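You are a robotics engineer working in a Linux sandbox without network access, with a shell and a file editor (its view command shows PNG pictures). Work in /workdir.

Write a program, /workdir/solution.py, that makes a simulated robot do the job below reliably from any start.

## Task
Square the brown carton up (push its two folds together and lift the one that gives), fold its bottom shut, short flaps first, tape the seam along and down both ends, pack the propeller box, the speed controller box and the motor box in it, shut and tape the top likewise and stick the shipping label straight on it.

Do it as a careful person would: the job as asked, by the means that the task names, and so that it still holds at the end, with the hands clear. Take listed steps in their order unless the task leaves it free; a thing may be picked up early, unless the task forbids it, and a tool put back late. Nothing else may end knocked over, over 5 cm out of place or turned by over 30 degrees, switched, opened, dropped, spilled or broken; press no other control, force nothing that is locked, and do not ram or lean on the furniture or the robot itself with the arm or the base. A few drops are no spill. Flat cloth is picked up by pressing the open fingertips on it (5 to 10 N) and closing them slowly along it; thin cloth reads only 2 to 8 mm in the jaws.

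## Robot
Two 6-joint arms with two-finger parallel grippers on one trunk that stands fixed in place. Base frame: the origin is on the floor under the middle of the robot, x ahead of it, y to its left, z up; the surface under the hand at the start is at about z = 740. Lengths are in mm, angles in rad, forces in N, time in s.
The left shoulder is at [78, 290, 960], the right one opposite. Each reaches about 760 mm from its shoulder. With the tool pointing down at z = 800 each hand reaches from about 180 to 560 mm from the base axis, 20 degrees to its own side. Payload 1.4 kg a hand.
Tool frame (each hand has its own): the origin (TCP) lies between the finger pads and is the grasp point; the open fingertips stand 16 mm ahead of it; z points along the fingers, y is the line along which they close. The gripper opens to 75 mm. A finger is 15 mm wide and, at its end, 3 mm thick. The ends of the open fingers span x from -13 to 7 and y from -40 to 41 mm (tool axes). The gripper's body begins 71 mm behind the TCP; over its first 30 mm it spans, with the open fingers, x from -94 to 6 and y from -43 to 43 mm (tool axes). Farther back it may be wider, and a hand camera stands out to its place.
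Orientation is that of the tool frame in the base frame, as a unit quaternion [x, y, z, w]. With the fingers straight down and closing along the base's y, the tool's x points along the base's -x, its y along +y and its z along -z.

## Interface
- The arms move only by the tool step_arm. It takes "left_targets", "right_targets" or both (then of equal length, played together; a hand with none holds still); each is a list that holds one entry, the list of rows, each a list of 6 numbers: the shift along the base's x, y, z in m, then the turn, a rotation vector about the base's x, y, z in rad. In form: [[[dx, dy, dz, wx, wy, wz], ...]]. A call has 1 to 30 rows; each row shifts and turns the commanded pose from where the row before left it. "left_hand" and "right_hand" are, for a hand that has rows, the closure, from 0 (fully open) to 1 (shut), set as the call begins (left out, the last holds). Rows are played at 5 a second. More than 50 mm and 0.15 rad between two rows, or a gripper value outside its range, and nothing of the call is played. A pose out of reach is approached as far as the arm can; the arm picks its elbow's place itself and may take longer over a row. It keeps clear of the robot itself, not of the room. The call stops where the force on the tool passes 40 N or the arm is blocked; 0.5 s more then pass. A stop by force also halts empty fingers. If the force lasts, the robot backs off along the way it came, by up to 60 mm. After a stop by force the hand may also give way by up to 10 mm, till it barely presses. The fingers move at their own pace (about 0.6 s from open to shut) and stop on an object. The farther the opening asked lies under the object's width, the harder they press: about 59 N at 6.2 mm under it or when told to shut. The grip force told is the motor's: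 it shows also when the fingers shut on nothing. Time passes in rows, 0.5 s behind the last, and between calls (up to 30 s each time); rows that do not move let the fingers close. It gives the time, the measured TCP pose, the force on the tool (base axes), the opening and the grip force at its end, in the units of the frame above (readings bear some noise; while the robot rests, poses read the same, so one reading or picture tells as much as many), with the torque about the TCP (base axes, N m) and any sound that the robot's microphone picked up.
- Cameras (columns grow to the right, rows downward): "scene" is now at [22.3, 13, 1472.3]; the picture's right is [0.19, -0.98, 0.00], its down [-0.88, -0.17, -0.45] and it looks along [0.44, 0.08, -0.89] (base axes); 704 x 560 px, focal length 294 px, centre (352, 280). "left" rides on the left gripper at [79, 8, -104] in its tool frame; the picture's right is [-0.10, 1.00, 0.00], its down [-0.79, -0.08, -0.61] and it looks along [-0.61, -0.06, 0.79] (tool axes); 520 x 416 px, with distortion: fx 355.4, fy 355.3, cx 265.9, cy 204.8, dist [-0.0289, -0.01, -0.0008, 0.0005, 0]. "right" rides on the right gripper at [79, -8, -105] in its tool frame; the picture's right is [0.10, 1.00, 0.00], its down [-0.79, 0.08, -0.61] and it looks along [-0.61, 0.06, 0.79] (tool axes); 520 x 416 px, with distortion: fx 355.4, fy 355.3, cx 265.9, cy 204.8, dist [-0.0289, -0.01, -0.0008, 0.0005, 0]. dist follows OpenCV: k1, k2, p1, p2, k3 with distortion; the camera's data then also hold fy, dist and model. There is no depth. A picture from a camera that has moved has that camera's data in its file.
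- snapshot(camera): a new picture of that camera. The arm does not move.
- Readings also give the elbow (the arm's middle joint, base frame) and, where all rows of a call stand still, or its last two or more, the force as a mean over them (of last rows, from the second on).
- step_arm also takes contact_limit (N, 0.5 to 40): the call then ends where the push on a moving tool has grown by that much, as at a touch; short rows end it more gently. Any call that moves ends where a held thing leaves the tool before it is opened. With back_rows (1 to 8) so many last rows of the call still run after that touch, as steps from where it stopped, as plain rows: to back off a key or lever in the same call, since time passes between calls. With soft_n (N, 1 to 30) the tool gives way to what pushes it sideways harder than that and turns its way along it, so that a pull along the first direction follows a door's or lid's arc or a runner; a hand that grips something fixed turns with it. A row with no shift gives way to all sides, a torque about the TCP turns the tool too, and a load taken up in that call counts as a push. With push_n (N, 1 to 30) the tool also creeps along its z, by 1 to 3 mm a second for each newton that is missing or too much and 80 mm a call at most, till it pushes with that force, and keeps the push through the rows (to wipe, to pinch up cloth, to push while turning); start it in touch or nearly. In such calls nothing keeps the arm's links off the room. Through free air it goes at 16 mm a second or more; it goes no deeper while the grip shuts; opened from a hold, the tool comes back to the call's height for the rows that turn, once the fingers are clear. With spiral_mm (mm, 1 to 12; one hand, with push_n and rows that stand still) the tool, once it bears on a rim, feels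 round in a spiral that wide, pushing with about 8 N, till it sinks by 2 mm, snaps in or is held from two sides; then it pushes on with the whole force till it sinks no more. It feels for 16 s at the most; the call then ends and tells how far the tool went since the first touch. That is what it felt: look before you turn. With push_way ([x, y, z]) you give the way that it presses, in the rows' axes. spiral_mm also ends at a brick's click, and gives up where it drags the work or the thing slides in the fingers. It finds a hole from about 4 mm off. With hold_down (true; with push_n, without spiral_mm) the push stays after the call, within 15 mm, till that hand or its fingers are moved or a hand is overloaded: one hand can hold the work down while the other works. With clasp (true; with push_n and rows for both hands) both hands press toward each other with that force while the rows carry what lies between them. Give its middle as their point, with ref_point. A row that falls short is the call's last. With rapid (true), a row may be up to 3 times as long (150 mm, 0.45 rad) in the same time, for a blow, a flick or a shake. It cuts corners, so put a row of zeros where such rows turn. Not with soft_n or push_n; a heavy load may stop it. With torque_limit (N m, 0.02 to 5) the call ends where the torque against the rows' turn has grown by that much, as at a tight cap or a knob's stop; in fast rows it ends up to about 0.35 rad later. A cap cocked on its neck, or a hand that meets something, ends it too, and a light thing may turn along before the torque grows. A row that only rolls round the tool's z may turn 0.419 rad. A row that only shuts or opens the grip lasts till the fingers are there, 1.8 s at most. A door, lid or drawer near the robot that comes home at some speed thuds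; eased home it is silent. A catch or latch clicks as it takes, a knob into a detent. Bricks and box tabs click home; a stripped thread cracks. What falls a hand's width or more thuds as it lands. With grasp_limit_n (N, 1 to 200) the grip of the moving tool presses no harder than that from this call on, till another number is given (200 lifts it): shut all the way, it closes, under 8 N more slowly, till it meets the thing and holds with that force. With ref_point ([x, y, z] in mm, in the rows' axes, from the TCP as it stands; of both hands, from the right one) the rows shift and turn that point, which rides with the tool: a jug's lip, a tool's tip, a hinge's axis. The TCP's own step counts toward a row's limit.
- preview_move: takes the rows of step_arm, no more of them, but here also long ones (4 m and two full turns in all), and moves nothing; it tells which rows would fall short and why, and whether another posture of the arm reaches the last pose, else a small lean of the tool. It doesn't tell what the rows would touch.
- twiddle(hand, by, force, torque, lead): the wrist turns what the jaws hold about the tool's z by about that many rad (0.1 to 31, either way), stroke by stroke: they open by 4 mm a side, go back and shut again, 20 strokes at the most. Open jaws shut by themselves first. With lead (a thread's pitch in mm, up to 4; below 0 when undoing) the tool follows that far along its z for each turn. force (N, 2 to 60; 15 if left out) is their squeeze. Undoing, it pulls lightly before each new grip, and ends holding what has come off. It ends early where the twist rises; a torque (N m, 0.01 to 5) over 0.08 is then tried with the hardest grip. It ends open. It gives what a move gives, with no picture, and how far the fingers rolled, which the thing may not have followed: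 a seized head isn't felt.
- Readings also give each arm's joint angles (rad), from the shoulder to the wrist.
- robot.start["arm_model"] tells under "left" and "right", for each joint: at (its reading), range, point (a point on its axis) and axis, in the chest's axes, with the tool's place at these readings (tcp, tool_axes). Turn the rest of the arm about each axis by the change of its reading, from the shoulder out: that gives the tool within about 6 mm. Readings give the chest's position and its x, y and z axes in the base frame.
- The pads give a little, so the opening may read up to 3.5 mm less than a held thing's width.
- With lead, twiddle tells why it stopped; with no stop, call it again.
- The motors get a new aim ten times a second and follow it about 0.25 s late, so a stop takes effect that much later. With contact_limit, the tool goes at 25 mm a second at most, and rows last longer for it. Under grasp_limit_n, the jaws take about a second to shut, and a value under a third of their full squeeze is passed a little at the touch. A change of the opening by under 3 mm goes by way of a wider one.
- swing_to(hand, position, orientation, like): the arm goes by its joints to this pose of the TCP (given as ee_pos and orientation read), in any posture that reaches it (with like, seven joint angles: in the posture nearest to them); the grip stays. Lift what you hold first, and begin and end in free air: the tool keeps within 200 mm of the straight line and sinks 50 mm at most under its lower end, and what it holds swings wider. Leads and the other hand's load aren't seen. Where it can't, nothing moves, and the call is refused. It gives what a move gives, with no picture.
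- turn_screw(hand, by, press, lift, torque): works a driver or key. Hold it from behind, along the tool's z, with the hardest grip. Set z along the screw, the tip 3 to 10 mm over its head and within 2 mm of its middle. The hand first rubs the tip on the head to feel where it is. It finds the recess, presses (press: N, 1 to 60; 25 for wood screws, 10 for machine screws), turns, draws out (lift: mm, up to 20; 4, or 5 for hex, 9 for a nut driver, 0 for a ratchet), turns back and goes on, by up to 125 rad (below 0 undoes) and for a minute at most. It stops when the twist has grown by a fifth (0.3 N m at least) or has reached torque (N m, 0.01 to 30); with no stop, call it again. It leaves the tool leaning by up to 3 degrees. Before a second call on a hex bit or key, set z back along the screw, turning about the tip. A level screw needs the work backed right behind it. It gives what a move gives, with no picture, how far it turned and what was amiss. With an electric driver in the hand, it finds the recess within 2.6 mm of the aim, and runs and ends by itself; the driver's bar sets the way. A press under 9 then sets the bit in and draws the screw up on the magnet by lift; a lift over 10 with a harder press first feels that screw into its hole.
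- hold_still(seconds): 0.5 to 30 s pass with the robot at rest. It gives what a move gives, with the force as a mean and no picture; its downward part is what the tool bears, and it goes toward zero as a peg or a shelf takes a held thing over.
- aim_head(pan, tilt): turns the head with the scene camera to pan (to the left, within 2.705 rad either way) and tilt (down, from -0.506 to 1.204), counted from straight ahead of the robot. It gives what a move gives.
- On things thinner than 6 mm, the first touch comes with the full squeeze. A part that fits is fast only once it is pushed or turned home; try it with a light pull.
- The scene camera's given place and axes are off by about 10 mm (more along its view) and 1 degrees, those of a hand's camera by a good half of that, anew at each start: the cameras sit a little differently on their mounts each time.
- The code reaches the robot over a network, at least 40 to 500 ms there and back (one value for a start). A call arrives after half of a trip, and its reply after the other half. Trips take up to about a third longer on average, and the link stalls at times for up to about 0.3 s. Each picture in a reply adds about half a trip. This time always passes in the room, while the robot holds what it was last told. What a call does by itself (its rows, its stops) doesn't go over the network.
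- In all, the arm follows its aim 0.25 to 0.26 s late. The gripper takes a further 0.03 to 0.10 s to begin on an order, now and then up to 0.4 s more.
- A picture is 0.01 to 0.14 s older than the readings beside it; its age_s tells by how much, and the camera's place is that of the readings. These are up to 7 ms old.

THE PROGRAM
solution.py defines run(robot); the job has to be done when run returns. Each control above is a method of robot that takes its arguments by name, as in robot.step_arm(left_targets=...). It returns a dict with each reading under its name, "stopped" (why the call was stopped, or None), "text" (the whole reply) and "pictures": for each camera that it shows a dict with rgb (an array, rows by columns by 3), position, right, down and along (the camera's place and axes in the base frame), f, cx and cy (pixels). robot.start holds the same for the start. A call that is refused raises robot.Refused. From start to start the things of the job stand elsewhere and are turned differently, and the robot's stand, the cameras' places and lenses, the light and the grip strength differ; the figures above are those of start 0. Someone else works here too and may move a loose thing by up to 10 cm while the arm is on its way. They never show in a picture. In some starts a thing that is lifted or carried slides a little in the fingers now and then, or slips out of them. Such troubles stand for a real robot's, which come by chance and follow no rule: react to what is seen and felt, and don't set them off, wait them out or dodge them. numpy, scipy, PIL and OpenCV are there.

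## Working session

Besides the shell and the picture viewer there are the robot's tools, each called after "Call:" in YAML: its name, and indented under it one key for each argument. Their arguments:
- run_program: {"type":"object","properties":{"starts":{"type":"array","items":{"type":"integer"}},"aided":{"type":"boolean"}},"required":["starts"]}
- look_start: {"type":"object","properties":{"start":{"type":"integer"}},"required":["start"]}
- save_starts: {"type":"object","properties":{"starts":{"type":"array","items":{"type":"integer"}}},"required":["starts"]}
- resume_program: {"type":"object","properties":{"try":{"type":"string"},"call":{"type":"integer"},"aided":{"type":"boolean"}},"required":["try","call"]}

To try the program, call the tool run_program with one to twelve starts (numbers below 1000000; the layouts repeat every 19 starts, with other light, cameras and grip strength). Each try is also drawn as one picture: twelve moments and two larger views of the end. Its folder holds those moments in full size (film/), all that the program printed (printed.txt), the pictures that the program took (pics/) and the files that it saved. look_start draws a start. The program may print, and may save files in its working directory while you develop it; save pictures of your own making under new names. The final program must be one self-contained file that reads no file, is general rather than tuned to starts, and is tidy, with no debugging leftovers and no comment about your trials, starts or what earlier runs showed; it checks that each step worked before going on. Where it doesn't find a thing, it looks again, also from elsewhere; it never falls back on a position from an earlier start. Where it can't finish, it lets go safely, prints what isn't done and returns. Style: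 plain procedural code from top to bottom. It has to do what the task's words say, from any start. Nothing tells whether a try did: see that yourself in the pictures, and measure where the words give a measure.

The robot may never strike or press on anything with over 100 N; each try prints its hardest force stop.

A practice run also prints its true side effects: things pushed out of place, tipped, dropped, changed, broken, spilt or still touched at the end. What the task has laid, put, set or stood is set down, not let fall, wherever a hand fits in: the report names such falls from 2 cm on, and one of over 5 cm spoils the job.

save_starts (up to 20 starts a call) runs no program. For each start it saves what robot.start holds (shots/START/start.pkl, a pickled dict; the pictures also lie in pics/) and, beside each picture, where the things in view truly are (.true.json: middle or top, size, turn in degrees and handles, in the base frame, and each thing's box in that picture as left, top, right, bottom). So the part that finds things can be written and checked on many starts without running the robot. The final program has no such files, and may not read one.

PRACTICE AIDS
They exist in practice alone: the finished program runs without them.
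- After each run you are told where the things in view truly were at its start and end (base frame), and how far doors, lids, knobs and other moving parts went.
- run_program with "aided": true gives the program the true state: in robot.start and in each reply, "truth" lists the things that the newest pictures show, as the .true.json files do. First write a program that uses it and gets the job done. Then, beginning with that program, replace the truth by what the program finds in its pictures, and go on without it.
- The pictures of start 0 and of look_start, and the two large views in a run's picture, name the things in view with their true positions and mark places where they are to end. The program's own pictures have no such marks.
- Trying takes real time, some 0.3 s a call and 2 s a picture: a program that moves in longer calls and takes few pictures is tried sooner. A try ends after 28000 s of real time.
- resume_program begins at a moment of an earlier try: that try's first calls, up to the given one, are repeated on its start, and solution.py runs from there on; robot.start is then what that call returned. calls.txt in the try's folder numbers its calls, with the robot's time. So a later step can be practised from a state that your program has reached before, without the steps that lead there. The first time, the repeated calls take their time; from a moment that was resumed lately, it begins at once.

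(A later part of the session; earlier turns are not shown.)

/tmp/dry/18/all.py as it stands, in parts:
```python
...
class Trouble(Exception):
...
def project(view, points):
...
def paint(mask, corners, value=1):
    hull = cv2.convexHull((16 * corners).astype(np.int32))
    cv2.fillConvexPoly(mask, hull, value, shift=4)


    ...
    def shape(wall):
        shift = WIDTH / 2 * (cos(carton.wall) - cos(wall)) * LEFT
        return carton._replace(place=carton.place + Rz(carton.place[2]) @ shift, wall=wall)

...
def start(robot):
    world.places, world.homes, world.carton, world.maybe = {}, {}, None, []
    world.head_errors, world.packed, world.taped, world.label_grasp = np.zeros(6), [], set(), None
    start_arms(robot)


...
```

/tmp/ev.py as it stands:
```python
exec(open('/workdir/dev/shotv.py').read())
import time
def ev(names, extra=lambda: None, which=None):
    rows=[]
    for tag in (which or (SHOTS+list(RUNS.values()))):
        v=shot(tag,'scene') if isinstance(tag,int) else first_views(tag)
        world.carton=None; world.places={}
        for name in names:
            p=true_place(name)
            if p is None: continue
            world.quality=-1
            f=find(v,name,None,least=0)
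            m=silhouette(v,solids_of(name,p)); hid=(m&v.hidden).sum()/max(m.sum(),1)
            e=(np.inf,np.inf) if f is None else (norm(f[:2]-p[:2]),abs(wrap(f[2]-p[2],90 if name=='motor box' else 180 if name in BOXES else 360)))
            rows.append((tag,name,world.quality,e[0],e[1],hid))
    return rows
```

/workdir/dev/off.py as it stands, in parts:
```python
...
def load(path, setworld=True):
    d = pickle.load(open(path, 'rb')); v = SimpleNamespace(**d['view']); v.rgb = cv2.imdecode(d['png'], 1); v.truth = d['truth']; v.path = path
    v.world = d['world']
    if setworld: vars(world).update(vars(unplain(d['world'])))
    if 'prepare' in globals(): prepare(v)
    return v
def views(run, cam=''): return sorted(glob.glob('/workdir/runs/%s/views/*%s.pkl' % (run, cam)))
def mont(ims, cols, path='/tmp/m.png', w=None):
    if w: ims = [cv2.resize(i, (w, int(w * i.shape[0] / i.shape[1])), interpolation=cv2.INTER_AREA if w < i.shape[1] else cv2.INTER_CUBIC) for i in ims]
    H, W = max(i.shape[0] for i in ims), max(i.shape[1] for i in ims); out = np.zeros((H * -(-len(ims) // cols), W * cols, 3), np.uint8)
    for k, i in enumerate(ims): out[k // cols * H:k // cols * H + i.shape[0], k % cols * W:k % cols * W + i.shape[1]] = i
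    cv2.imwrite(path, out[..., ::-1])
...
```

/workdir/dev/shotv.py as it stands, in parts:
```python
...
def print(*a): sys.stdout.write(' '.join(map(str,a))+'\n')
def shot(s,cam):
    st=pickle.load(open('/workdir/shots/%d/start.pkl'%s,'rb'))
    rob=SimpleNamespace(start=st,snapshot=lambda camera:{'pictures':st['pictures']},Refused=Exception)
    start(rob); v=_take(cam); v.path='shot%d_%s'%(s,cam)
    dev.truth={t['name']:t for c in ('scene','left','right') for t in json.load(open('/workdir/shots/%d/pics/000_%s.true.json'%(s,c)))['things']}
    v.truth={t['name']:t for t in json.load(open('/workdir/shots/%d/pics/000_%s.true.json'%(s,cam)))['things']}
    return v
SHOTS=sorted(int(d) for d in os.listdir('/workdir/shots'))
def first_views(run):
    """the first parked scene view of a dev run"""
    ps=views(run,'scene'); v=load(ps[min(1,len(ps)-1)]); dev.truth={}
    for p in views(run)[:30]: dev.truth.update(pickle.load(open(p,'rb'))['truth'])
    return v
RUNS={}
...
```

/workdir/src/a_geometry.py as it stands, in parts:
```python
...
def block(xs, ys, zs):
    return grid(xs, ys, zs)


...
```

View /tmp/m.png

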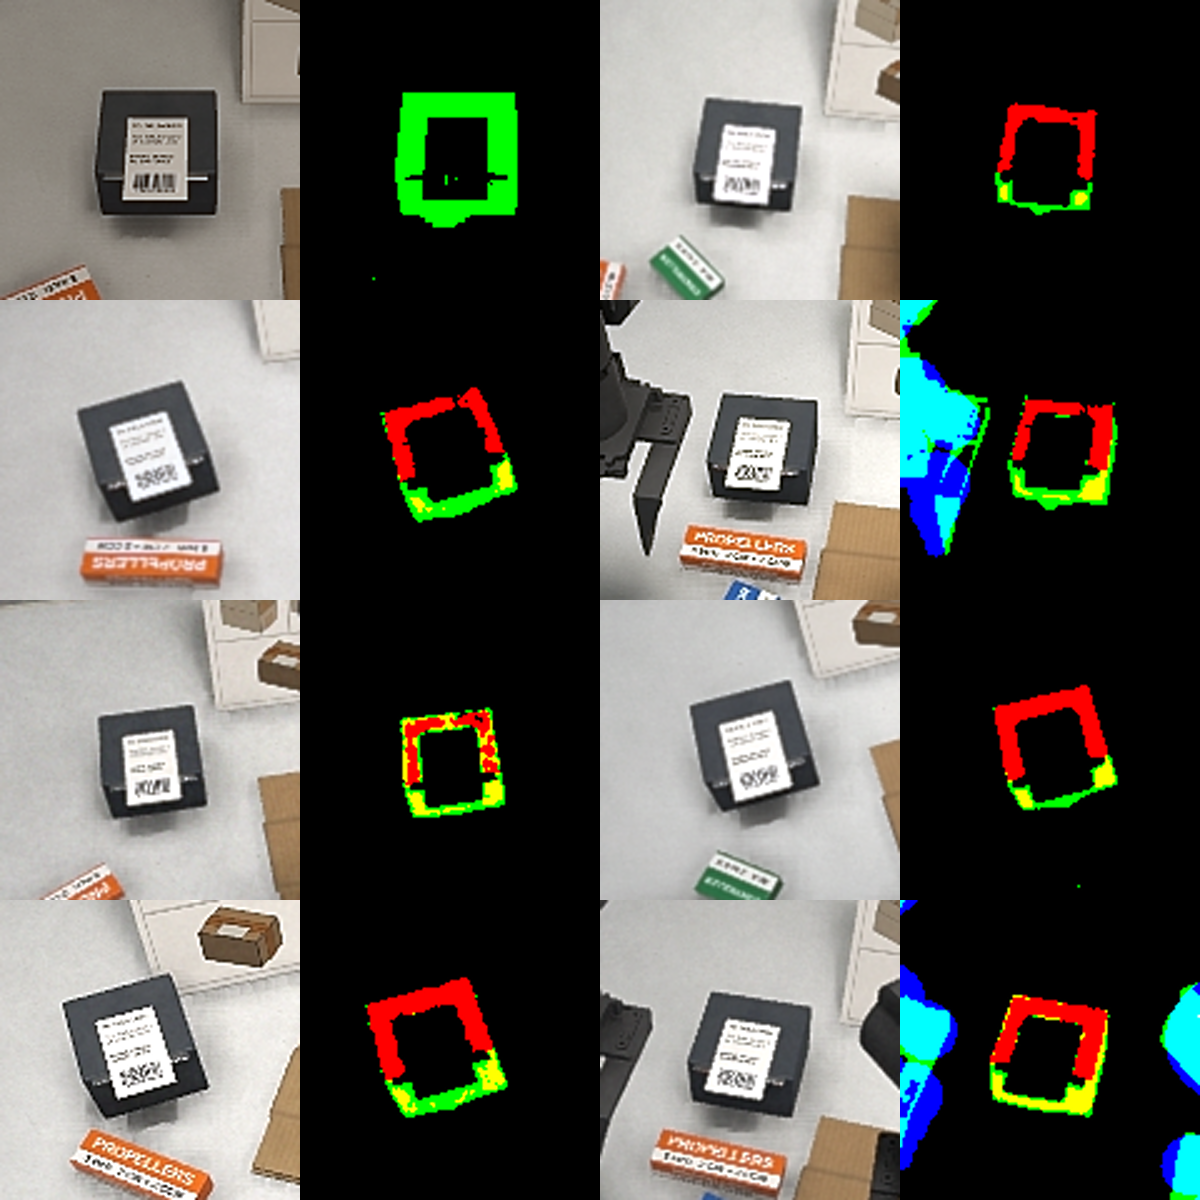

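```bash
cd /workdir; cat > /tmp/wb.py <<'EOF'
exec(open('/tmp/ev.py').read())
rows=[]
g=np.array([(x,y,TABLE) for x in range(330,700,12) for y in range(-650,450,12)],float)
def tab(v):
    m=np.zeros(v.rgb.shape[:2],np.uint8); paint(m,project(v,block((330,700),(-650,450),[TABLE])))
    m=(m>0)&~v.hidden
    if m.sum()<5000: return None
    px=v.rgb[m].astype(float); 
    # table = the commonest colour
    b=px.sum(1); sat=np.ptp(px,axis=1)/np.maximum(px.max(1),1)
    k=(sat<0.36)&(b>np.percentile(b,40))
    return np.median(px[k],0), np.median(v.image[m][k],0)
for tag in SHOTS+list(RUNS.values()):
    for cam in (('scene','left','right') if isinstance(tag,int) else ('scene',)):
        v=shot(tag,cam) if isinstance(tag,int) else first_views(tag)
        if cam=='scene': t=tab(v)
        else:
            px=v.rgb[~v.hidden][::7].astype(float); b=px.sum(1); sat=np.ptp(px,axis=1)/np.maximum(px.max(1),1); k=(sat<0.33)&(b>np.percentile(b,40))
            t=(np.median(px[k],0),np.median(v.image[~v.hidden][::7][k],0))
        if t is None: continue
        rows.append((tag,cam,t[0],t[1],np.ptp(t[0])/t[0].max(),np.ptp(t[1])/t[1].max()))
rows.sort(key=lambda r:-r[5])
for r in rows[:14]: print(r[0],r[1],r[2].round(),r[3].round(2),'%.2f %.3f'%r[4:])
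print(np.percentile([r[4] for r in rows],[0,25,50,75,90,97,100]).round(2))
print(np.percentile([r[3].max() for r in rows],[0,3,25,50,75,90,97,100]).round(2))
ims=[]
for r in rows[:6]:
    v=shot(r[0],r[1]) if isinstance(r[0],int) else first_views(r[0]); ims.append(v.rgb)
mont(ims,3,w=450)
EOF
timeout 550 python3 /tmp/wb.py
```

```text
1041 scene [155. 133. 115.] [0.8 0.8 0.7] 0.26 0.100
1025 scene [151. 179. 198.] [1.  1.  1.1] 0.24 0.074
1066 right [155. 177. 195.] [0.8 0.8 0.9] 0.21 0.056
1002 left [144. 156. 149.] [0.9 0.9 0.9] 0.08 0.056
1080 left [187. 190. 181.] [0.9 0.9 0.9] 0.05 0.051
1097 left [174. 179. 175.] [0.9 0.9 0.9] 0.03 0.046
1059 left [151. 155. 154.] [0.8 0.8 0.8] 0.03 0.045
1086 left [160. 158. 145.] [0.9 0.9 0.9] 0.09 0.043
1042 left [143. 150. 146.] [0.9 0.9 0.9] 0.05 0.042
1095 scene [193. 198. 185.] [1.2 1.2 1.2] 0.07 0.041
1048 left [163. 169. 169.] [0.9 0.9 0.9] 0.04 0.041
1040 left [144. 150. 144.] [0.9 0.9 0.9] 0.04 0.041
1014 scene [155. 159. 153.] [1. 1. 1.] 0.04 0.039
1021 left [148. 157. 158.] [0.9 0.9 0.9] 0.06 0.038
[0.  0.  0.1 0.1 0.1 0.1 0.3]
[0.7 0.9 0.9 1.  1.1 1.1 1.2 1.2]
```

View /tmp/m.png

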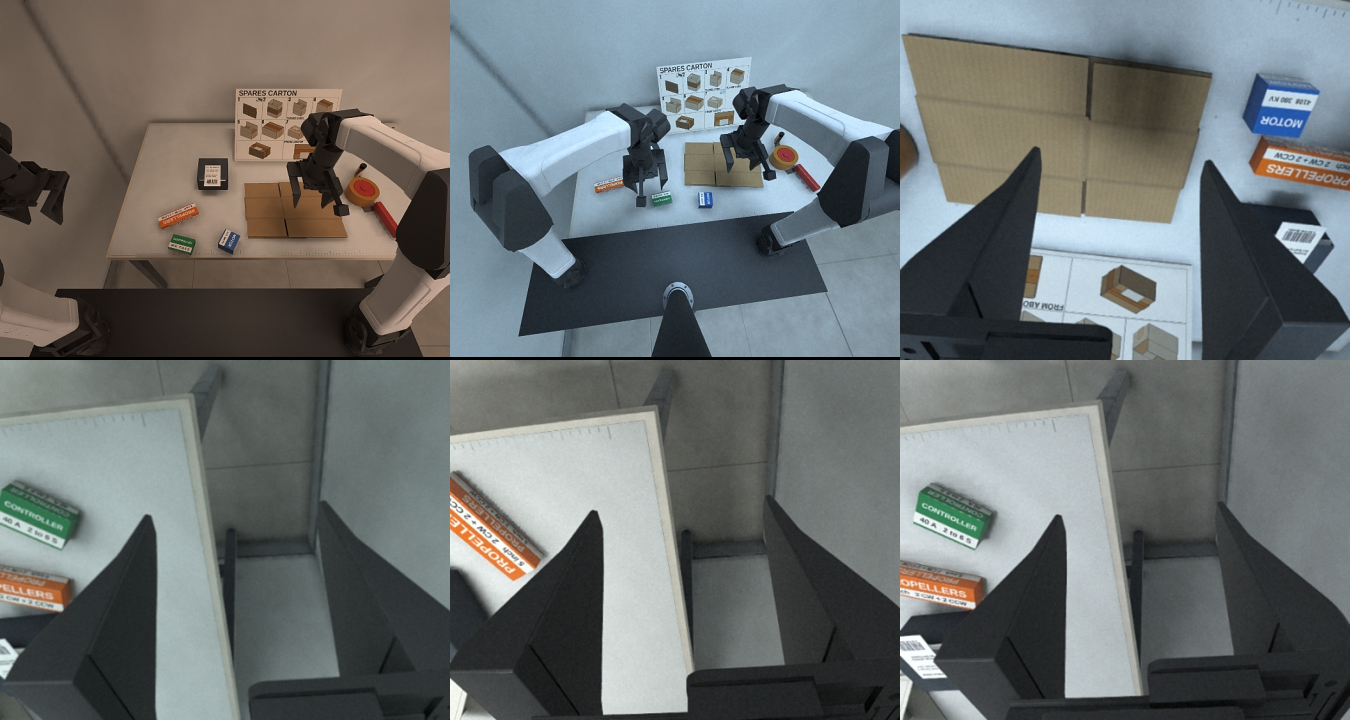

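```bash
cd /workdir; cat > /tmp/wb2.py <<'EOF'
exec(open('/tmp/ev.py').read())
def old(rgb):
    pixels = rgb[::4, ::4].reshape(-1, 3).astype(float)
    grey = pixels[np.ptp(pixels, axis=1) <= 0.2 * pixels.max(1)]
    return np.median(grey[grey.sum(1) >= np.percentile(grey.sum(1), 65)], 0)
def new(rgb):
    pixels = rgb[::4, ::4].reshape(-1, 3) + 1.0
    cast = np.median(pixels[pixels.max(1) <= np.percentile(pixels.max(1), 12)], 0)
    plain = pixels / cast
    grey = pixels[np.ptp(plain, axis=1) <= 0.2 * plain.max(1)]
    return np.median(grey[grey.sum(1) >= np.percentile(grey.sum(1), 65)], 0)-1, cast
rows=[]
def add(tag,rgb):
    o=old(rgb); n,c=new(rgb); r=n/o; k=c/n
    rows.append((tag,o,n,c,np.ptp(r)/r.max(),abs(r.mean()-1),np.ptp(k)/k.max()))
for s in SHOTS:
    st=pickle.load(open('/workdir/shots/%d/start.pkl'%s,'rb'))
    for cam,p in st['pictures'].items(): add((s,cam),p['rgb'])
n0=len(rows)
import random; random.seed(0)
ps=[p for r in RUNS.values() for p in views(r)]; print(len(ps)); random.shuffle(ps)
for p in ps[:2500]:
    add(p[14:],cv2.imdecode(pickle.load(open(p,'rb'))['png'],1))
for k in (4,5,6):
    rows.sort(key=lambda r:-r[k]); print('--',k,[round(float(x),3) for x in np.percentile([r[k] for r in rows],[50,90,99,100])])
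    for r in rows[:8]: print(r[0],r[1],r[2],r[3],'%.3f %.3f %.3f'%r[4:])
EOF
timeout 550 python3 /tmp/wb2.py
```

```text
5837
-- 4 [0.0, 0.006, 0.354, 0.519]
061_start108/views/0387_right.pkl [158. 140. 128.] [59. 38. 23.] [27. 17.  9.] 0.519 0.725 0.145
061_start108/views/0446_right.pkl [182. 161. 147.] [93. 66. 44.] [28. 21. 12.] 0.414 0.593 0.143
059_start71/views/0444_right.pkl [154. 158. 148.] [76. 63. 44.] [23. 20. 12.] 0.398 0.603 0.141
059_start69/views/0413_right.pkl [134. 139. 130.] [80. 68. 47.] [23. 22. 13.] 0.394 0.517 0.145
053_start54/views/0487_right.pkl [180. 172. 157.] [85. 66. 45.] [29. 25. 16.] 0.393 0.619 0.099
061_start101/views/0456_right.pkl [154. 156. 150.] [93. 77. 55.] [30. 28. 20.] 0.393 0.512 0.113
064_start123/views/0444_right.pkl [143. 152. 159.] [69. 60. 47.] [26. 25. 20.] 0.387 0.609 0.114
059_start67/views/0487_right.pkl [157. 151. 139.] [90. 70. 49.] [28. 24. 16.] 0.385 0.537 0.093
-- 5 [0.0, 0.006, 0.54, 0.725]
061_start108/views/0387_right.pkl [158. 140. 128.] [59. 38. 23.] [27. 17.  9.] 0.519 0.725 0.145
057_start51/views/0396_right.pkl [167. 168. 164.] [69. 56. 42.] [22. 19. 14.] 0.380 0.666 0.060
059_start68/views/0426_right.pkl [177. 199. 214.] [73. 68. 57.] [26. 27. 22.] 0.354 0.660 0.103
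064_start120/views/0457_right.pkl [203. 212. 206.] [85.5 76.  58. ] [30. 28. 20.] 0.332 0.646 0.064
057_start51/views/0448_right.pkl [169. 169. 164.] [72. 61. 46.] [22. 20. 15.] 0.342 0.644 0.068
059_start63/views/0451_right.pkl [141. 148. 151.] [63. 54. 42.] [19. 18. 12.] 0.377 0.637 0.143
059_start64/views/0503_right.pkl [190. 195. 187.] [85. 73. 54.] [28. 25. 18.] 0.355 0.630 0.038
053_start54/views/0487_right.pkl [180. 172. 157.] [85. 66. 45.] [29. 25. 16.] 0.393 0.619 0.099
-- 6 [0.026, 0.059, 0.116, 0.184]
064_start117/views/0393_right.pkl [234. 235. 234.] [245.  242.  237.5] [43. 38. 34.] 0.031 0.031 0.184
(13, 'left') [254. 255. 255.] [254. 255. 255.] [48. 54. 59.] 0.000 0.000 0.183
064_start121/views/0420_right.pkl [204. 201. 180.] [206. 198. 176.] [37. 32. 26.] 0.032 0.009 0.178
064_start120/views/0421_left.pkl [174. 193. 207.] [159. 178. 191.] [27. 33. 39.] 0.010 0.080 0.168
064_start130/views/0419_right.pkl [147. 149. 145.] [116. 114. 108.] [23. 22. 18.] 0.056 0.234 0.159
044_start15/views/0045_left.pkl [189. 184. 182.] [186. 183. 181.] [39. 35. 32.] 0.010 0.009 0.157
061_start109/views/0445_right.pkl [130. 139. 149.] [75. 66. 54.] [20. 20. 17.] 0.372 0.529 0.153
061_start108/views/0046_right.pkl [180. 159. 144.] [187. 164. 147.] [33. 27. 22.] 0.017 0.030 0.152
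```

```bash
cd /workdir; cat src/c_arms.py; cat src/z_run.py; cat dev/overlay.py
```

```text
# ------------------------------------------------------------------ the arms

HANDS = ('left', 'right')
OTHER = {'left': 'right', 'right': 'left'}
SIDE = {'left': -1, 'right': 1}
SHOULDER = {hand: np.array([60.0, -300.0 * SIDE[hand], 960.0]) for hand in HANDS}
UPPER_ARM, FOREARM, ELBOW_BEND, WRIST = 264.0, 252.2, 0.2402, 74.0
TOOL = np.array([44.0, 0.0, 166.3])
LOWEST = np.array([-2.583, -1.535, 0.035, -1.535, 0.035, -2.059])
HIGHEST = np.array([3.019, 2.059, 3.054, 1.535, 3.106, 2.059])
STIFFNESS = np.array([80.0, 80.0, 80.0, 10.0, 10.0, 10.0])   # N m per rad
BACKLASH = np.array([.12, .05, .03, .04, .05, .04]) * DEG
FRICTION = np.array([.28, .2, .35, .66, .73, .56]) * DEG + BACKLASH   # the lag that it causes
LOAD_FRICTION = np.array([0, .12, .09, 0, 0, 0]) * DEG   # more of that lag for each N m
MOST_GIVE = 46.0   # a hand that trails its aim by this, and 5 mm more for each N, counts as blocked
MOST_TRIM = np.array([1, 1.5, 1.5, 3, 3, 3]) * DEG
DOWN = np.diag([-1.0, 1.0, -1.0])
TIP = np.array([-0.5, 0.0, 16.0])
HEEL = np.array([-8.0, 0.0, 16.0])   # the corner of the fingertips that does not slip

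# The spread of each arm's errors: joint zeros, give under load, camera mount, shoulder mount.
ARM_ERRORS = np.r_[np.array([1, 1, 1, 2, 1.5, 2]) * DEG, 0, .002, .002, .012, .02, 0,
                   5, 4, 7, [.5 * DEG] * 3, [4] * 3, [DEG] * 3]

# What a hand holds, in the tool's frame.
Cargo = namedtuple('Cargo', 'name width mass middle spheres')
NOTHING = Cargo(None, 0.0, 0.0, ZERO, np.zeros((0, 4)))

# A point of the tool is to be at p with the tool turned to R, pushing with force.
Goal = namedtuple('Goal', 'p R point jaws force cargo squeeze', defaults=(ZERO, 0.0, ZERO, NOTHING, 200))


def tool(yaw, pitch=0, lean=0, roll=0):
    """Fingers down, then pitched to point toward yaw and leant to point to the left of it."""
    return Rz(yaw) @ Ry(-pitch) @ Rx(lean) @ Rz(roll) @ DOWN


def shifted(goal, by=ZERO, **changes):
    return goal._replace(p=goal.p + by, **changes)


def backed(goal, distance, up=0, **changes):
    return shifted(goal, up * UP - distance * goal.R[:, 2], force=ZERO, **changes)


def placed(goal, place):
    """A goal moved from a thing's own frame to its place, or to many places."""
    R = Rz(place[..., 2])
    return goal._replace(p=at_place(goal.p, place), R=R @ goal.R, force=apply(R, goal.force))


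def tip_depth(R, direction):
    """How far the corners of the shut fingertips stand out from their middle in a direction."""
    return np.abs(direction @ R) @ [7.5, 3, 0]


def chain(hand, q):
    """The tool's pose, and a point on each joint's axis with that axis, for joints (..., 6)."""
    s = SIDE[hand]
    base = spin(2, s * q[..., 0])
    link = [(base @ spin(1, a))[..., 2] for a in (q[..., 1], q[..., 1] + q[..., 2] - ELBOW_BEND)]
    wrist = base @ spin(1, q[..., 1:4].sum(-1))
    R = wrist @ spin(0, s * (q[..., 4] - np.pi / 2)) @ spin(2, s * q[..., 5])
    none = 0 * link[0]
    points = np.cumsum(np.stack([none + SHOULDER[hand], 20 * base[..., 0], UPPER_ARM * link[0],
                                 FOREARM * link[1], WRIST * wrist[..., 2], none], -2), -2)
    axes = np.stack([none + s * UP] + [base[..., 1]] * 3 + [s * wrist[..., 0], s * R[..., 2]], -2)
    return points[..., 5, :] + R @ TOOL, R, points, axes


def joint_margin(q):
    return np.minimum(q - LOWEST, HIGHEST - q).min(-1)


def inverse_chain(hand, p, R):
    """The joints for a pose of the tool, and how far they are from their limits."""
    s = SIDE[hand]
    w = p - R @ TOOL - SHOULDER[hand]
    azimuth = np.arctan2(w[..., 1], w[..., 0])
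    M = spin(2, -azimuth) @ R
    pitch = (np.arctan2(M[..., 0, 2], M[..., 2, 2]) + 0.6) % (2 * np.pi) - 0.6
    out = np.hypot(w[..., 0], w[..., 1]) - 20 - WRIST * np.sin(pitch)
    up = w[..., 2] - WRIST * np.cos(pitch)
    span = np.hypot(out, up)
    elbow = np.arccos(np.clip((span ** 2 - UPPER_ARM ** 2 - FOREARM ** 2)
                              / (2 * UPPER_ARM * FOREARM), -1, 1))
    lift = np.arctan2(out, up) - np.arctan2(FOREARM * np.sin(elbow),
                                            UPPER_ARM + FOREARM * np.cos(elbow))
    q = np.stack([s * azimuth, lift, elbow + ELBOW_BEND, pitch - lift - elbow - ELBOW_BEND,
                  np.pi / 2 - s * np.arcsin(np.clip(M[..., 1, 2], -1, 1)),
                  s * np.arctan2(M[..., 1, 0], M[..., 1, 1])], -1)
    return q, np.minimum(joint_margin(q), (UPPER_ARM + FOREARM - span) / 150)


def torques(links, where, force):
    """The joint torques (N m) of a force that acts at a place."""
    points, axes = links[2:]
    moments = np.cross(where[..., None, :] - points, np.asarray(force)[..., None, :])
    return (moments * axes).sum(-1) / 1000


def outer_torques(links, goal):
    """The joint torques that carry a goal's cargo and push with its force."""
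    p, R = links[:2]
    return (torques(links, p + R @ goal.cargo.middle, 9.81 * goal.cargo.mass * UP)
            + torques(links, p + R @ goal.point, goal.force))


def weight_torques(links):
    """The joint torques that carry the arm itself."""
    p, R, points, axes = links
    middles = [points[..., i:i + 2, :].mean(-2) for i in (1, 2, 3, 4)]
    middles.append(points[..., 5, :] + 70 * R[..., 2])
    return sum(torques(links, middle, 9.81 * mass * UP) * (np.arange(6) < i + 2)
               for i, (middle, mass) in enumerate(zip(middles, (1.24, .85, .46, .35, .75))))


def true_pose(hand, q, load, errors):
    """Where the tool truly is when the joints read q and bear the torques load."""
    p, R = chain(hand, q + errors[:6] - errors[6:12] * load)[:2]
    tilt = rotmat(errors[21:24])
    return apply(tilt, p - SHOULDER[hand]) + SHOULDER[hand] + errors[18:21], tilt @ R


def joint_load(hand, q, goal):
    links = chain(hand, q)
    return weight_torques(links) + outer_torques(links, goal)


def tool_pose(hand, q, goal):
    return true_pose(hand, q, joint_load(hand, q, goal), world.arms[hand].errors)


def solve(hand, goal):
    """The joint readings at which the tool truly meets a goal, and their margin."""
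    p = aim_p = goal.p - apply(goal.R, goal.point)
    aim_R = goal.R
    for _ in range(2):
        q = inverse_chain(hand, aim_p, aim_R)[0]
        got_p, got_R = tool_pose(hand, q, goal)
        aim_p, aim_R = aim_p + p - got_p, goal.R @ inverse(got_R) @ aim_R
    return inverse_chain(hand, aim_p, aim_R)


def hand_spheres(hand, jaws):
    """The gripper with its camera as spheres in the tool's frame, the fingertips first."""
    finger = [(-.5, 2, 10, 7), (-5, 4, -8, 11), (-10, 7, -28, 17), (-18, 12, -50, 22),
              (-65, 12, -64, 20)]
    camera = -8 * SIDE[hand]
    return np.array([(x, s * (y + jaws / 2), z, r) for x, y, z, r in finger for s in (1, -1)]
                    + [(x, y, -82, 26) for x in (-18, -70) for y in (-21, 21)]
                    + [(-44, 0, z, 32) for z in (-110, -140, -170)]
                    + [(x, camera, -126, 8) for x in (0, 20, 40, 60)] + [(86, camera, -113, 19)])


def arm_spheres(hand, q, jaws, cargo=NOTHING):
    """The whole arm as spheres (..., n, 4): gripper, cargo, wrist, forearm and upper arm."""
    p, R, points, axes = chain(hand, q + world.arms[hand].errors[:6])
    points, axes = np.moveaxis(points, -2, 0), np.moveaxis(axes, -2, 0)
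    carried = np.vstack([hand_spheres(hand, jaws), cargo.spheres])
    along = (points[3] - points[2]) / FOREARM
    knee = points[2] + 60 * (along * np.sin(ELBOW_BEND) + np.cross(along, axes[2]) * np.cos(ELBOW_BEND))
    rods = [(points[4], points[4] - 65 * SIDE[hand] * axes[4], 3, 36),
            (points[3] - 15 * axes[3], points[3] + 15 * axes[3], 2, 38), (points[3], knee, 7, 40),
            (points[2] - 25 * axes[2], points[2] + 25 * axes[2], 2, 42), (points[2], points[1], 6, 42)]
    centres = np.concatenate([p[..., None, :] + carried[:, :3] @ inverse(R)]
                             + [np.linspace(a, b, n, axis=-2) for a, b, n, r in rods], -2)
    radii = np.concatenate([carried[:, 3]] + [[r] * n for a, b, n, r in rods])
    return np.concatenate([centres, np.broadcast_to(radii[:, None], centres.shape[:-1] + (1,))], -1)


def clearance(spheres, solids):
    """How far an arm is from the boxes and from its own upper arm."""
    return np.minimum(gaps(spheres[..., :-3, :], solids).min(-1),
                      sphere_gap(spheres[..., :-20, :], spheres[..., -6:, :]) - 10)


# ------------------------------------------------------------------ the job

def plan_room():
    """The room that all the jobs on the carton take, each at its best place."""
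    tubes = [Carton(ZERO, turns, 90.0, np.repeat([90.0 * (turns > INVERTED), 0], 4)) for turns in range(4)]
    jobs = [(squaring(world.carton), SQUARING_PLACES)]
    jobs += [(turning(tube), TURNING_PLACES) for tube in tubes[:3]]
    for tube in tubes[INVERTED], tubes[UPRIGHT]:
        sliding = carrying(with_flaps(tube, range(4), 90))
        jobs += [(taping(tube) + sliding, TAPING_PLACES),
                 (short_folding(tube) + long_folding(tube) + sliding, FOLDING_PLACES)]
    places = [choose(places, job_ease(job, places))[0] for job, places in jobs]
    rooms = [best_styles(job, place)[1] for (job, _), place in zip(jobs, places)]
    rooms.append(best_styles(carrying(world.carton), places[0], world.carton.place)[1])
    rooms.append(body_of(carton_slabs(tubes[UPRIGHT]._replace(place=places[-1]))) + [0, 0, 0, 65])
    return np.vstack(rooms)


def clear_table():
    """Put aside what lies in the room that the job takes."""
    world.room = plan_room()
    for name in loose_things():
        if apart(world.room, name) < 12:
            put_aside(name, world.room)
    survey()


def invert():
    turn_to(INVERTED, lambda carton: short_folding(carton) + long_folding(carton), FOLDING_PLACES)


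def set_upright():
    turn_to(UPRIGHT, lambda carton: packing(carton) + short_folding(carton), FOLDING_PLACES)


def put_gun_back():
    """Lay the gun where it was found; if no one grasp does that, by way of another spot."""
    name, home = 'tape gun', world.homes['tape gun']
    if gaps(body_of(carton_slabs(world.carton)), solids_of(name, home)).min() < 25:
        carry(carrying, TURNING_PLACES + 40 * LEFT)
    slack = grid((0, -16, 16), (0, -16, 16), (0, -12, 12))
    for tries in range(6):
        seek(name)
        off = world.places[name] - home
        if max(norm(off[:2]) / 12, abs(wrap(off[2])) / 7) < (3 if tries else 1):
            return
        if not relocate(name, home + slack, 0.3 ** (slack != 0).sum(1)):
            spots = spots_for(name)
            eases = [grasp_ease(name, 'right', grasp, spots) for grasp in grasps_for(name)
                     if grasp_ease(name, 'right', grasp, home + slack).max() > 0.2]
            if not eases or not relocate(name, spots, np.clip(np.max(eases, 0) - 0.3, 0, 0.6)):
                drag_gun()
    raise Trouble('the tape gun is not back in its place')


STEPS = (('find the things', take_stock),
         ('make room', clear_table),
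         ('square the carton up', square_up),
         ('stand it on its head', invert),
         ('fold the short bottom flaps', fold_short_flaps),
         ('fold the long bottom flaps', bend_long_flaps),
         ('tape the bottom', tape_seam),
         ('turn it upright', set_upright),
         ('pack the boxes', pack),
         ('fold the short top flaps', fold_short_flaps),
         ('fold the long top flaps', bend_long_flaps),
         ('tape the top', tape_seam),
         ('take the label', take_label),
         ('lay the label on the top', lay_label),
         ('press the label down', press_label),
         ('put the tape gun back', put_gun_back))


def attempt(name, step):
    """Do a step; after a trouble, draw back, look again and go on from what is seen."""
    for tries in range(9):
        world.last_resort = tries >= 3
        if tries % 3 == 0:   # a pose that has failed may be the only one
            for arm in world.arms.values():
                arm.failed = []
        try:
            if tries:
                withdraw()
                if step not in (take_stock, withdraw):
                    survey()
            step()
            return True
        except (Trouble, world.robot.Refused) as trouble:
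            print('%s: %s' % (name, trouble))
        except (ValueError, IndexError, cv2.error) as error:
            print('%s: what is seen makes no sense (%s)' % (name, error))
    return False


def start(robot):
    world.places, world.homes, world.carton, world.maybe = {}, {}, None, []
    world.head_errors, world.packed, world.taped, world.label_grasp = np.zeros(6), [], set(), None
    start_arms(robot)


def run(robot):
    start(robot)
    for k, (name, step) in enumerate(STEPS):
        if not attempt(name, step):
            print('Not done: ' + ', '.join(name for name, _ in STEPS[k:]))
            break
    if not attempt('draw the hands back', withdraw):
        print('Not done: draw the hands back')

# ================================================================== DEV OVERLAY
import pickle, os, traceback, time as _time, copy, sys
np.set_printoptions(precision=1, suppress=True, linewidth=200)
_out = open('out.txt', 'w')
def log(*a): _out.write(' '.join(map(str, a)) + '\n'); _out.flush()
dev = SimpleNamespace(n=0, truth={}, seen={}, log=[], views=0, dry=False)
class Recorder:
    def __init__(s, robot): s.robot = robot; s.start = robot.start; s.Refused = robot.Refused
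    def __getattr__(s, name):
        def call(**kw):
            r = getattr(s.robot, name)(**kw); dev.n += 1
            if name == 'snapshot': dev.seen = {t['name']: t for t in r.get('truth', [])}; dev.truth.update(dev.seen)
            if r.get('heard'): log('      HEARD', r['heard'])
            for l in r.get('text', '').split('\n'):
                if 'out of reach' in l or 'leant' in l or l.startswith('stopped'): log('      !!', l.replace('out of reach, approached as far as the arm can', '')[:160])
            dev.log.append((dev.n, name, kw, {k: v for k, v in r.items() if k != 'pictures'}, {h: (a.sent.copy(), a.wanted.copy(), a.drift.copy(), a.trim.copy(), a.goal.cargo.name) for h, a in world.arms.items()}))
            return r
        return call
def plain(x):
    if isinstance(x, tuple) and hasattr(x, '_fields'): return {'_t': type(x).__name__, **{k: plain(v) for k, v in x._asdict().items()}}
    if isinstance(x, SimpleNamespace): return {'_t': 'SimpleNamespace', **{k: plain(v) for k, v in vars(x).items() if k not in ('robot',)}}
    if isinstance(x, dict): return {k: plain(v) for k, v in x.items() if k not in ('pictures',)}
    if isinstance(x, list): return [plain(v) for v in x]
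    if isinstance(x, tuple): return tuple(plain(v) for v in x)
    return x
def unplain(x):
    if isinstance(x, list): return [unplain(v) for v in x]
    if isinstance(x, tuple): return tuple(unplain(v) for v in x)
    if isinstance(x, dict):
        d = {k: unplain(v) for k, v in x.items() if k != '_t'}
        return globals()[x['_t']](**d) if '_t' in x else d
    return x
_take = take
def take(camera):
    v = _take(camera); os.makedirs('views', exist_ok=True); dev.views += 1; v.n = dev.n
    if not dev.dry:
        d = {k: x for k, x in vars(v).items() if k in ('camera', 'read_p', 'read_R', 'f', 'centre', 'dist', 'arms', 'q', 'load', 'p', 'R', 'n')}
        pickle.dump({'view': d, 'png': cv2.imencode('.png', v.rgb)[1], 'truth': dev.seen, 'world': plain(world)}, open('views/%04d_%s.pkl' % (dev.n, camera), 'wb'))
    return v
def felt(h):
    a = world.arms[h]; q = readings(h); links = chain(h, q)
    t = STIFFNESS * (a.sent - q - a.trim - (FRICTION + LOAD_FRICTION * np.abs(joint_load(h, q, a.goal))) * a.drift) - outer_torques(links, a.goal._replace(force=ZERO))
    A = np.array([torques(links, links[0] + links[1] @ a.goal.point, e) for e in np.eye(3)]).T; w = 1 / np.array([.3, 1.2, 1.2, .2, .2, .2])
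    return np.linalg.lstsq(A * w[:, None], t * w, rcond=None)[0]
_play = play
def play(paths, goals, rest):
    try: _play(paths, goals, rest)
    finally:
        f = sys._getframe(1)
        while f.f_code.co_name in ('move', 'run', 'travel', 'grip', '<lambda>') and f.f_back: f = f.f_back
        for h in paths:
            g, m = goals[h], measured(h)
            log('%4d %4.0f %s' % (dev.n, world.reply['time'], f.f_code.co_name[:12]), h[0], g.p.round(0), 'e', m.p - g.p, rotvec(m.R @ g.R.T) / DEG, 'F', felt(h), 'w%.0f' % opening(h))
def dump(): pickle.dump(dev.log, open('log.pkl', 'wb'))
def true_place(name):
    t = dev.truth.get({'tape gun': 'red tape gun', 'leaflet': 'carton leaflet'}.get(name, name))
    if not t: return None
    p = np.array([*t['centre'][:2], t['yaw']], float)
    if name in ('label feeder', 'leaflet'): p[2] = wrap(p[2] + 90)
    if name == 'leaflet': p[:2] -= (Rz(p[2]) @ [96.5, 0, 0])[:2]
    return p
WALLS = ('front', 'right', 'back', 'left')
PARTS = [w + ' wall' for w in WALLS] + [w + ' ' + e + ' flap' for e in ('bottom', 'top') for w in WALLS]
def true_carton(truth, guess):
    idx, cs, wall, flaps, known = [], [], guess.wall, np.array(guess.flaps, float), np.zeros(8, bool)
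    for i, n in enumerate(PARTS):
        t = truth.get('brown carton' + (' ' + n if i else ''))
        if t:
            idx.append(i); cs.append(t['centre'])
            if i > 3: flaps[i - 4] = t['now']; known[i - 4] = True
            elif i: wall = 180 - t['now'] if i == 2 else t['now']
    if len(idx) < 2: return None, known, 0
    c = guess._replace(wall=wall, flaps=flaps); s = carton_slabs(c._replace(place=np.zeros(3))).mean(1)[idx]
    r = least_squares(lambda x: (at_place(s, x) - cs).ravel(), np.array(guess.place, float))
    return c._replace(place=r.x), known, np.abs(r.fun).max()
```

```bash
cd /workdir; cat src/d_motion.py src/h_planning.py
```

```text
# ------------------------------------------------------------------ moving

def readings(hand):
    angles = np.array(world.reply[hand + '_joint angles'], float)[[0, 1, 3, 4, 5, 6]]
    return angles - BACKLASH * world.arms[hand].drift


def opening(hand):
    return world.reply[hand + '_width']


def measured(hand):
    """The hand's last goal, moved to where the hand has really got to."""
    goal = world.arms[hand].goal
    p, R = tool_pose(hand, readings(hand), goal)
    return goal._replace(p=p + R @ goal.point, R=R)


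def adopt(hand):
    """Take where the hand is as its goal, with no push."""
    arm = world.arms[hand]
    arm.trim, arm.wanted = np.zeros(6), readings(hand)
    arm.goal = arm.goal._replace(force=ZERO)
    arm.goal = measured(hand)


def spheres_now(hand):
    return arm_spheres(hand, readings(hand), opening(hand), world.arms[hand].goal.cargo)


def motor_aims(hand, path, goal):
    """Aims for the soft joints that make up for their friction, the cargo and the wanted push."""
    arm = world.arms[hand]
    aims = path + arm.trim + outer_torques(chain(hand, path), goal) / STIFFNESS
    for aim, q, load in zip(aims, path, joint_load(hand, path, goal)):
        arm.drift = np.clip(arm.drift + (q - arm.wanted) / (0.25 * DEG), -1, 1)
        arm.wanted = q
        aim += (FRICTION + LOAD_FRICTION * np.abs(load)) * arm.drift
    return np.clip(aims, LOWEST + 0.01, HIGHEST - 0.01)


def resample(path, counts):
    """Divide each step of a path into so many parts."""
    return np.vstack([path[:1]] + [np.linspace(a, b, n + 1)[1:]
                                   for a, b, n in zip(path, path[1:], counts)])


def rows_of(hand, path):
    p, R = chain(hand, path)[:2]
    return np.c_[np.diff(p, axis=0) / 1000, rotvec(R[1:] @ inverse(R[:-1]))]


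def rows_needed(hand, path, step, turn):
    rows = rows_of(hand, path)
    return np.maximum(norm(rows[:, :3], axis=1) * 1000 / step, norm(rows[:, 3:], axis=1) / turn)


def play(paths, goals, rest):
    """Run the arms together through joints and forces (n, 9), to end at their goals."""
    count = max(len(path) for path in paths.values()) + rest
    aims, grips = {}, {}
    for hand, path in paths.items():
        arm = world.arms[hand]
        path = path[np.minimum(np.arange(count), len(path) - 1)]
        pushing = goals[hand]._replace(force=path[:, 6:])
        aims[hand] = np.vstack([arm.sent, motor_aims(hand, path[:, :6], pushing)])
        if goals[hand].jaws != arm.goal.jaws:
            grips[hand + '_hand'] = float(np.clip(1 - goals[hand].jaws / 75, 0, 1))
            grips['grasp_limit_n'] = min(goals[hand].squeeze for hand in paths)
        arm.goal = goals[hand]
    parts = np.max([rows_needed(hand, aims[hand], 45, 0.135) for hand in aims], 0).astype(int) + 1
    aims = {hand: resample(aims[hand], parts) for hand in aims}
    for first in range(0, parts.sum(), 30):
        targets = {}
        for hand, path in aims.items():
            targets[hand + '_targets'] = [rows_of(hand, path[first:first + 31]).tolist()]
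            world.arms[hand].sent = path[first:first + 31][-1]
        world.reply = world.robot.step_arm(**targets, **grips)
        world.heard += (world.reply.get('heard') or '').split(', ')
        grips = {}
        if world.reply['stopped']:
            for hand in HANDS:
                adopt(hand)
                world.arms[hand].sent = readings(hand)
            raise Trouble(world.reply['stopped'])
        for hand in aims:
            if any(key.startswith(hand + ' hand out of reach') for key in world.reply):
                adopt(hand)
                raise Trouble('the %s hand could not follow its way' % hand)


def move(step=10, turn=6, rest=1, **ways):
    """Move the hands in straight lines, side by side, through a goal or a list of goals each."""
    ways = {hand: way if isinstance(way, list) else [way] for hand, way in ways.items()}
    last = {hand: world.arms[hand].goal for hand in ways}
    paths = {hand: [np.r_[world.arms[hand].wanted, last[hand].force]] for hand in ways}
    for k in range(max(len(way) for way in ways.values())):
        legs, count = {}, 1
        for hand, way in ways.items():
            a, b = last[hand], way[min(k, len(way) - 1)]
            a, w = shifted(a, a.R @ (b.point - a.point)), rotvec(b.R @ a.R.T)
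            count = max(count, norm(b.p - a.p) / step, norm(w) / (turn * DEG), norm(b.force - a.force) / 2)
            legs[hand], last[hand] = (a, b, w), b
        t = np.linspace(0, 1, int(np.ceil(count)) + 1)[1:, None]
        for hand, (a, b, w) in legs.items():
            line = b._replace(p=a.p + t * (b.p - a.p), R=rotmat(t * w) @ a.R,
                              force=a.force + t * (b.force - a.force))
            q, margin = solve(hand, line)
            if margin.min() < -0.04:
                raise Trouble('the %s hand cannot reach there' % hand)
            paths[hand] += list(np.c_[q, line.force])
    paths = {hand: np.array(path) for hand, path in paths.items()}
    swing = np.max([np.abs(np.diff(path[:, :6], axis=0)).max(1) for path in paths.values()], 0)
    parts = (swing / (1.3 * turn * DEG)).astype(int) + 1
    play({hand: resample(path, parts)[1:] for hand, path in paths.items()}, last, rest)


def settle(*hands, within=2.0):
    """Trim the aims of hands that are free until they are truly at their goals."""
    for _ in range(4):
        off = [hand for hand in hands if norm(measured(hand).p - world.arms[hand].goal.p) > within]
        if not off:
            return
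        for hand in off:
            arm = world.arms[hand]
            error = arm.wanted - readings(hand)
            error *= np.abs(error) > np.array([.08, .08, .08, .15, .15, .3]) * DEG
            onward = error * arm.drift >= 0.75 * np.abs(error)
            arm.trim = np.clip(arm.trim + np.where(onward, 1, 0.7) * error, -MOST_TRIM, MOST_TRIM)
            arm.drift = np.where(onward, arm.drift, 0.8 * np.sign(error))
        move(rest=2, **{hand: world.arms[hand].goal for hand in off})


def wait(seconds):
    world.reply = world.robot.hold_still(seconds=seconds)


def grip(hand, jaws, squeeze=200):
    goal = world.arms[hand].goal._replace(jaws=jaws, squeeze=squeeze)
    move(rest=4 if squeeze == 200 else 7, **{hand: goal})


def free_way(hand, start, end, jaws, other, solids):
    """Joints from start to end that keep clear of the boxes and of the other arm's spheres."""
    def room(q):
        spheres = arm_spheres(hand, q, jaws, world.arms[hand].goal.cargo)
        return np.minimum(clearance(spheres, solids), sphere_gap(spheres, other) - 20)

    def line(*stops):
        stops = np.array(stops)
        return resample(stops, (np.abs(np.diff(stops, axis=0)).max(1) / 0.06).astype(int) + 1)

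    def is_free(path):
        need = 30
        for q, there in ((start, room_at_ends[0]), (end, room_at_ends[1])):
            need = np.minimum(need, there - 3 + 25 * np.abs(path - q).max(1))
        return (room(path) >= need).all()

    room_at_ends = room(np.array([start, end]))
    if is_free(line(start, end)):
        return line(start, end)
    raised = np.array([0, -0.15, -0.15, 0.15, 0, 0])
    for spread in (0.5, 1, 1.5, 2, 3, 4):
        vias = np.array([start, end]) + spread * (raised + world.random.normal(0, 0.15, (120, 2, 6)))
        vias += world.random.uniform(0, 0.5, (120, 2, 1)) * np.array([end - start, start - end])
        vias = np.clip(vias, LOWEST + 0.1, HIGHEST - 0.1)
        paths = [line(start, *via, end) for via in vias[room(vias).min(1) > 25]]
        for path in sorted(paths, key=len)[:40]:
            if is_free(path):
                return path
    raise Trouble('the %s arm has no free way' % hand)


def travel(rest=2, **goals):
    """Bring the hands through free air to their goals, together where that is safe."""
    solids = np.concatenate([obstacles(), TABLE_TOP])
    ends, jaws, paths = {}, {}, {}
    for hand, goal in goals.items():
        ends[hand], margin = solve(hand, goal)
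        if margin < 0:
            raise Trouble('the %s hand cannot reach there' % hand)
        jaws[hand] = max(goal.jaws, opening(hand))

    def spheres(hand, q):
        return arm_spheres(hand, q, jaws[hand], goals[hand].cargo)

    def follow(paths):
        for hand, path in paths.items():
            arm = world.arms[hand]
            arm.trim = np.zeros(6)
            pace = 0.7 if arm.goal.cargo.name else 1.0
            rows = np.r_[0, np.cumsum(rows_needed(hand, path, 42 * pace, 0.125 * pace) + 1e-6)]
            t = np.linspace(0, 1, int(rows[-1]) + 3)[1:]
            eased = rows[-1] * np.interp(t, [0, t[0], 1 - t[0], 1], [0, t[0] / 2, 1 - t[0] / 2, 1])
            paths[hand] = np.array([np.interp(eased, rows, joint) for joint in path.T]).T
        count = max(len(path) for path in paths.values())
        return {hand: path[np.minimum(np.arange(count), len(path) - 1)] for hand, path in paths.items()}

    def run(paths):
        play({hand: np.c_[path, np.zeros((len(path), 3))] for hand, path in paths.items()}, goals, rest)

    order = sorted(goals, key=lambda hand: -sphere_gap(spheres(hand, ends[hand]), spheres_now(OTHER[hand])))
    other = spheres_now(OTHER[order[0]])
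    for hand in order:
        paths[hand] = free_way(hand, world.arms[hand].wanted, ends[hand], jaws[hand], other, solids)
        other = spheres(hand, ends[hand])
    paths = follow(paths)
    if len(paths) == 2:
        apart = sphere_gap(*[spheres(hand, path) for hand, path in paths.items()])
        if apart.min() < min(50, apart[0] - 3, apart[-1] - 3):
            for hand in order:
                run({hand: paths[hand]})
            return
    run(paths)


def park(**azimuths):
    """Draw the hands in to their own shoulders, turned outward, for the head to see the table."""
    goals = {}
    for hand, azimuth in (azimuths or {'left': 5, 'right': 30}).items():
        yaw, goal = -SIDE[hand] * azimuth, world.arms[hand].goal
        p = SHOULDER[hand] + Rz(yaw) @ [270, 0, 40]
        if norm(p - goal.p) > 1:
            goals[hand] = goal._replace(p=p, R=tool(yaw, 15), point=ZERO, force=ZERO)
    if goals:
        travel(**goals)


def renew_aim(hand):
    """Tell the robot the hand's aim outright, as steps add up wrongly after a stop."""
    p, R = chain(hand, world.arms[hand].sent)[:2]
    world.reply = world.robot.swing_to(hand=hand, position=p.tolist(),
                                       orientation=Rotation.from_matrix(R).as_quat().tolist(),
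                                       like=world.reply[hand + '_joint angles'])


def start_arms(robot):
    world.robot, world.reply, world.heard, world.arms = robot, robot.start, [], {}
    world.random = np.random.default_rng(0)
    for hand in HANDS:
        arm = world.arms[hand] = SimpleNamespace(errors=np.zeros(24), drift=np.zeros(6), failed=[])
        p, R = chain(hand, readings(hand))[:2]
        camera = robot.start['pictures'][hand]
        axes = np.array([camera[key] for key in ('right', 'down', 'along')], float).T
        arm.goal, arm.mount = Goal(p, R, jaws=75.0), (R.T @ (camera['position'] - p), R.T @ axes)
        arm.sent = readings(hand)
        adopt(hand)


# ------------------------------------------------------------------ planning
#
# A pose is a dict with a goal for one hand or both, given about a thing's place. It may also hold
# the 'body' that the hands move, its 'walls' that have to stay clear of the wrist or 'clear of' some
# room, the 'share' of the way to that place at which it is taken, and an 'offset' from that place.
# A job is a list of parts; each part is a dict of the styles it can be done in, with their poses.
# Ease is 1 where there is fair room for the joints and round the arms, and 0 where there is none.

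# The places of the carton at which the arms may be able to do each of its jobs.
SQUARING_PLACES = grid(range(335, 471, 15), range(-335, -154, 20), range(-20, 5, 6))
TURNING_PLACES = grid(range(375, 481, 15), range(-255, -79, 25), range(-26, -1, 6))
FOLDING_PLACES = grid(range(335, 426, 15), range(-250, -89, 20), range(-10, 7, 4))
BENDING_PLACES = grid(range(335, 426, 15), range(-310, -89, 20), range(-10, 15, 4))
PACKING_PLACES = grid(range(350, 411, 15), range(-250, -169, 20), range(-10, 7, 4))
TAPING_PLACES = grid(range(395, 471, 15), range(-250, -89, 20), range(32, 53, 4))
LABELLING_PLACES = grid(range(370, 471, 20), range(-290, -89, 25), range(4, 53, 8))


def body_of(solids):
    """Boxes as a cloud of small spheres."""
    edges = solids[:, [4, 2, 1]] - solids[:, :1]
    points = (solids[:, :1] + grid(np.linspace(0, 1, 5), (0, 1), (0, 1)) @ edges).reshape(-1, 3)
    return np.c_[points, np.zeros(len(points))]


def carton_body(carton, shift=ZERO):
    return body_of(carton_slabs(carton._replace(place=ZERO)) + shift)[::2]


def stance(pose, places):
    """For each place, the ease of a pose for the arms alone, and all that it fills as spheres."""
    easy, arms, aimed = np.full(len(places), 2.0), [], []
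    for hand in HANDS:
        if hand in pose:
            goal = placed(pose[hand], places)
            q, margin = solve(hand, goal)
            aims = q + outer_torques(chain(hand, q), goal) / STIFFNESS
            arms.append(arm_spheres(hand, q, goal.jaws, goal.cargo))
            aimed.append(arm_spheres(hand, aims - world.arms[hand].errors[:6], goal.jaws))
            give = norm(chain(hand, aims)[0] - chain(hand, q)[0], axis=1) - 5 * norm(goal.force, axis=1)
            easy = np.min([easy, margin / 0.12, (joint_margin(aims) + 0.04) / 0.12,
                           clearance(aimed[-1], GUARDED) / 14, (MOST_GIVE - give) / 5], 0)
    if 'walls' in pose:
        outside = arms[0][:, -20:] if arms else pose['clear of'] + np.zeros((len(places), 1, 4))
        outside = np.dstack([from_place(outside[..., :3], places[:, None]), outside[..., 3]])
        easy = np.minimum(easy, gaps(outside, pose['walls']).min(-1) / 10 + 0.2)
    if len(arms) == 2:
        easy = np.minimum(easy, np.minimum(sphere_gap(*arms), sphere_gap(*aimed)) / 20)
    if 'body' in pose:
        arms.append(np.insert(at_place(pose['body'][:, :3], places[:, None]), 3, 0, axis=-1))
    return easy, np.concatenate(arms, -2)


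def on_the_way(pose, places, start):
    places = places if start is None else start + pose.get('share', 1) * (places - start)
    return places + apply(Rz(places[:, 2]), pose.get('offset', ZERO))


def ease(poses, places, solids, movable=(), start=None, slack=0):
    """The ease of going through some poses, for each place. Movable things only lessen it."""
    easy = np.full(len(places), 2.0)
    for pose in poses:
        live = np.flatnonzero(easy > 0)
        if len(live):
            own, spheres = stance(pose, on_the_way(pose, places[live], start))
            easy[live] = np.minimum(easy[live], own)
            live, spheres = live[own > 0], spheres[own > 0]
        if len(live):
            easy[live] = np.minimum(easy[live], (gaps(spheres, solids).min(-1) + slack) / 20)
            if len(movable):
                easy[live] = np.minimum(easy[live], np.maximum(gaps(spheres, movable).min(-1) / 15, 0.9))
    return easy


def rate(job, places, start=None):
    """The ease of each part of a job on the carton, by style and place."""
    solids = obstacles('carton', *loose_things())
    movable = np.array([solid for name in loose_things() for solid in solids_of(name, world.places[name])])
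    return [np.array([ease(poses, places, solids, movable, start) for poses in part.values()])
            for part in job]


def job_ease(job, places, start=None):
    return np.min([ratings.max(0) for ratings in rate(job, places, start)], 0)


def choose(places, easy):
    """The place that is easiest along with those round it, as the carton may land off; and its ease."""
    nearness = np.exp(-(((places[:, None] - places) / [22, 28, 7]) ** 2).sum(-1))
    easy = np.clip(easy, 0, 1)
    best = (easy + 2 * nearness @ easy / nearness.sum(1).max()).argmax()
    return places[best], easy[best]


def room_of(poses, place, start=None):
    return np.vstack([stance(pose, on_the_way(pose, place[None], start))[1][0] for pose in poses])


def best_styles(job, place, start=None):
    """The style in which each part of a job is best done at a place, and the room that it takes."""
    styles = [list(part)[np.minimum(ratings, 1.05).argmax()]
              for part, ratings in zip(job, rate(job, place[None], start))]
    return styles, np.vstack([room_of(part[style], place, start) for part, style in zip(job, styles)])
```

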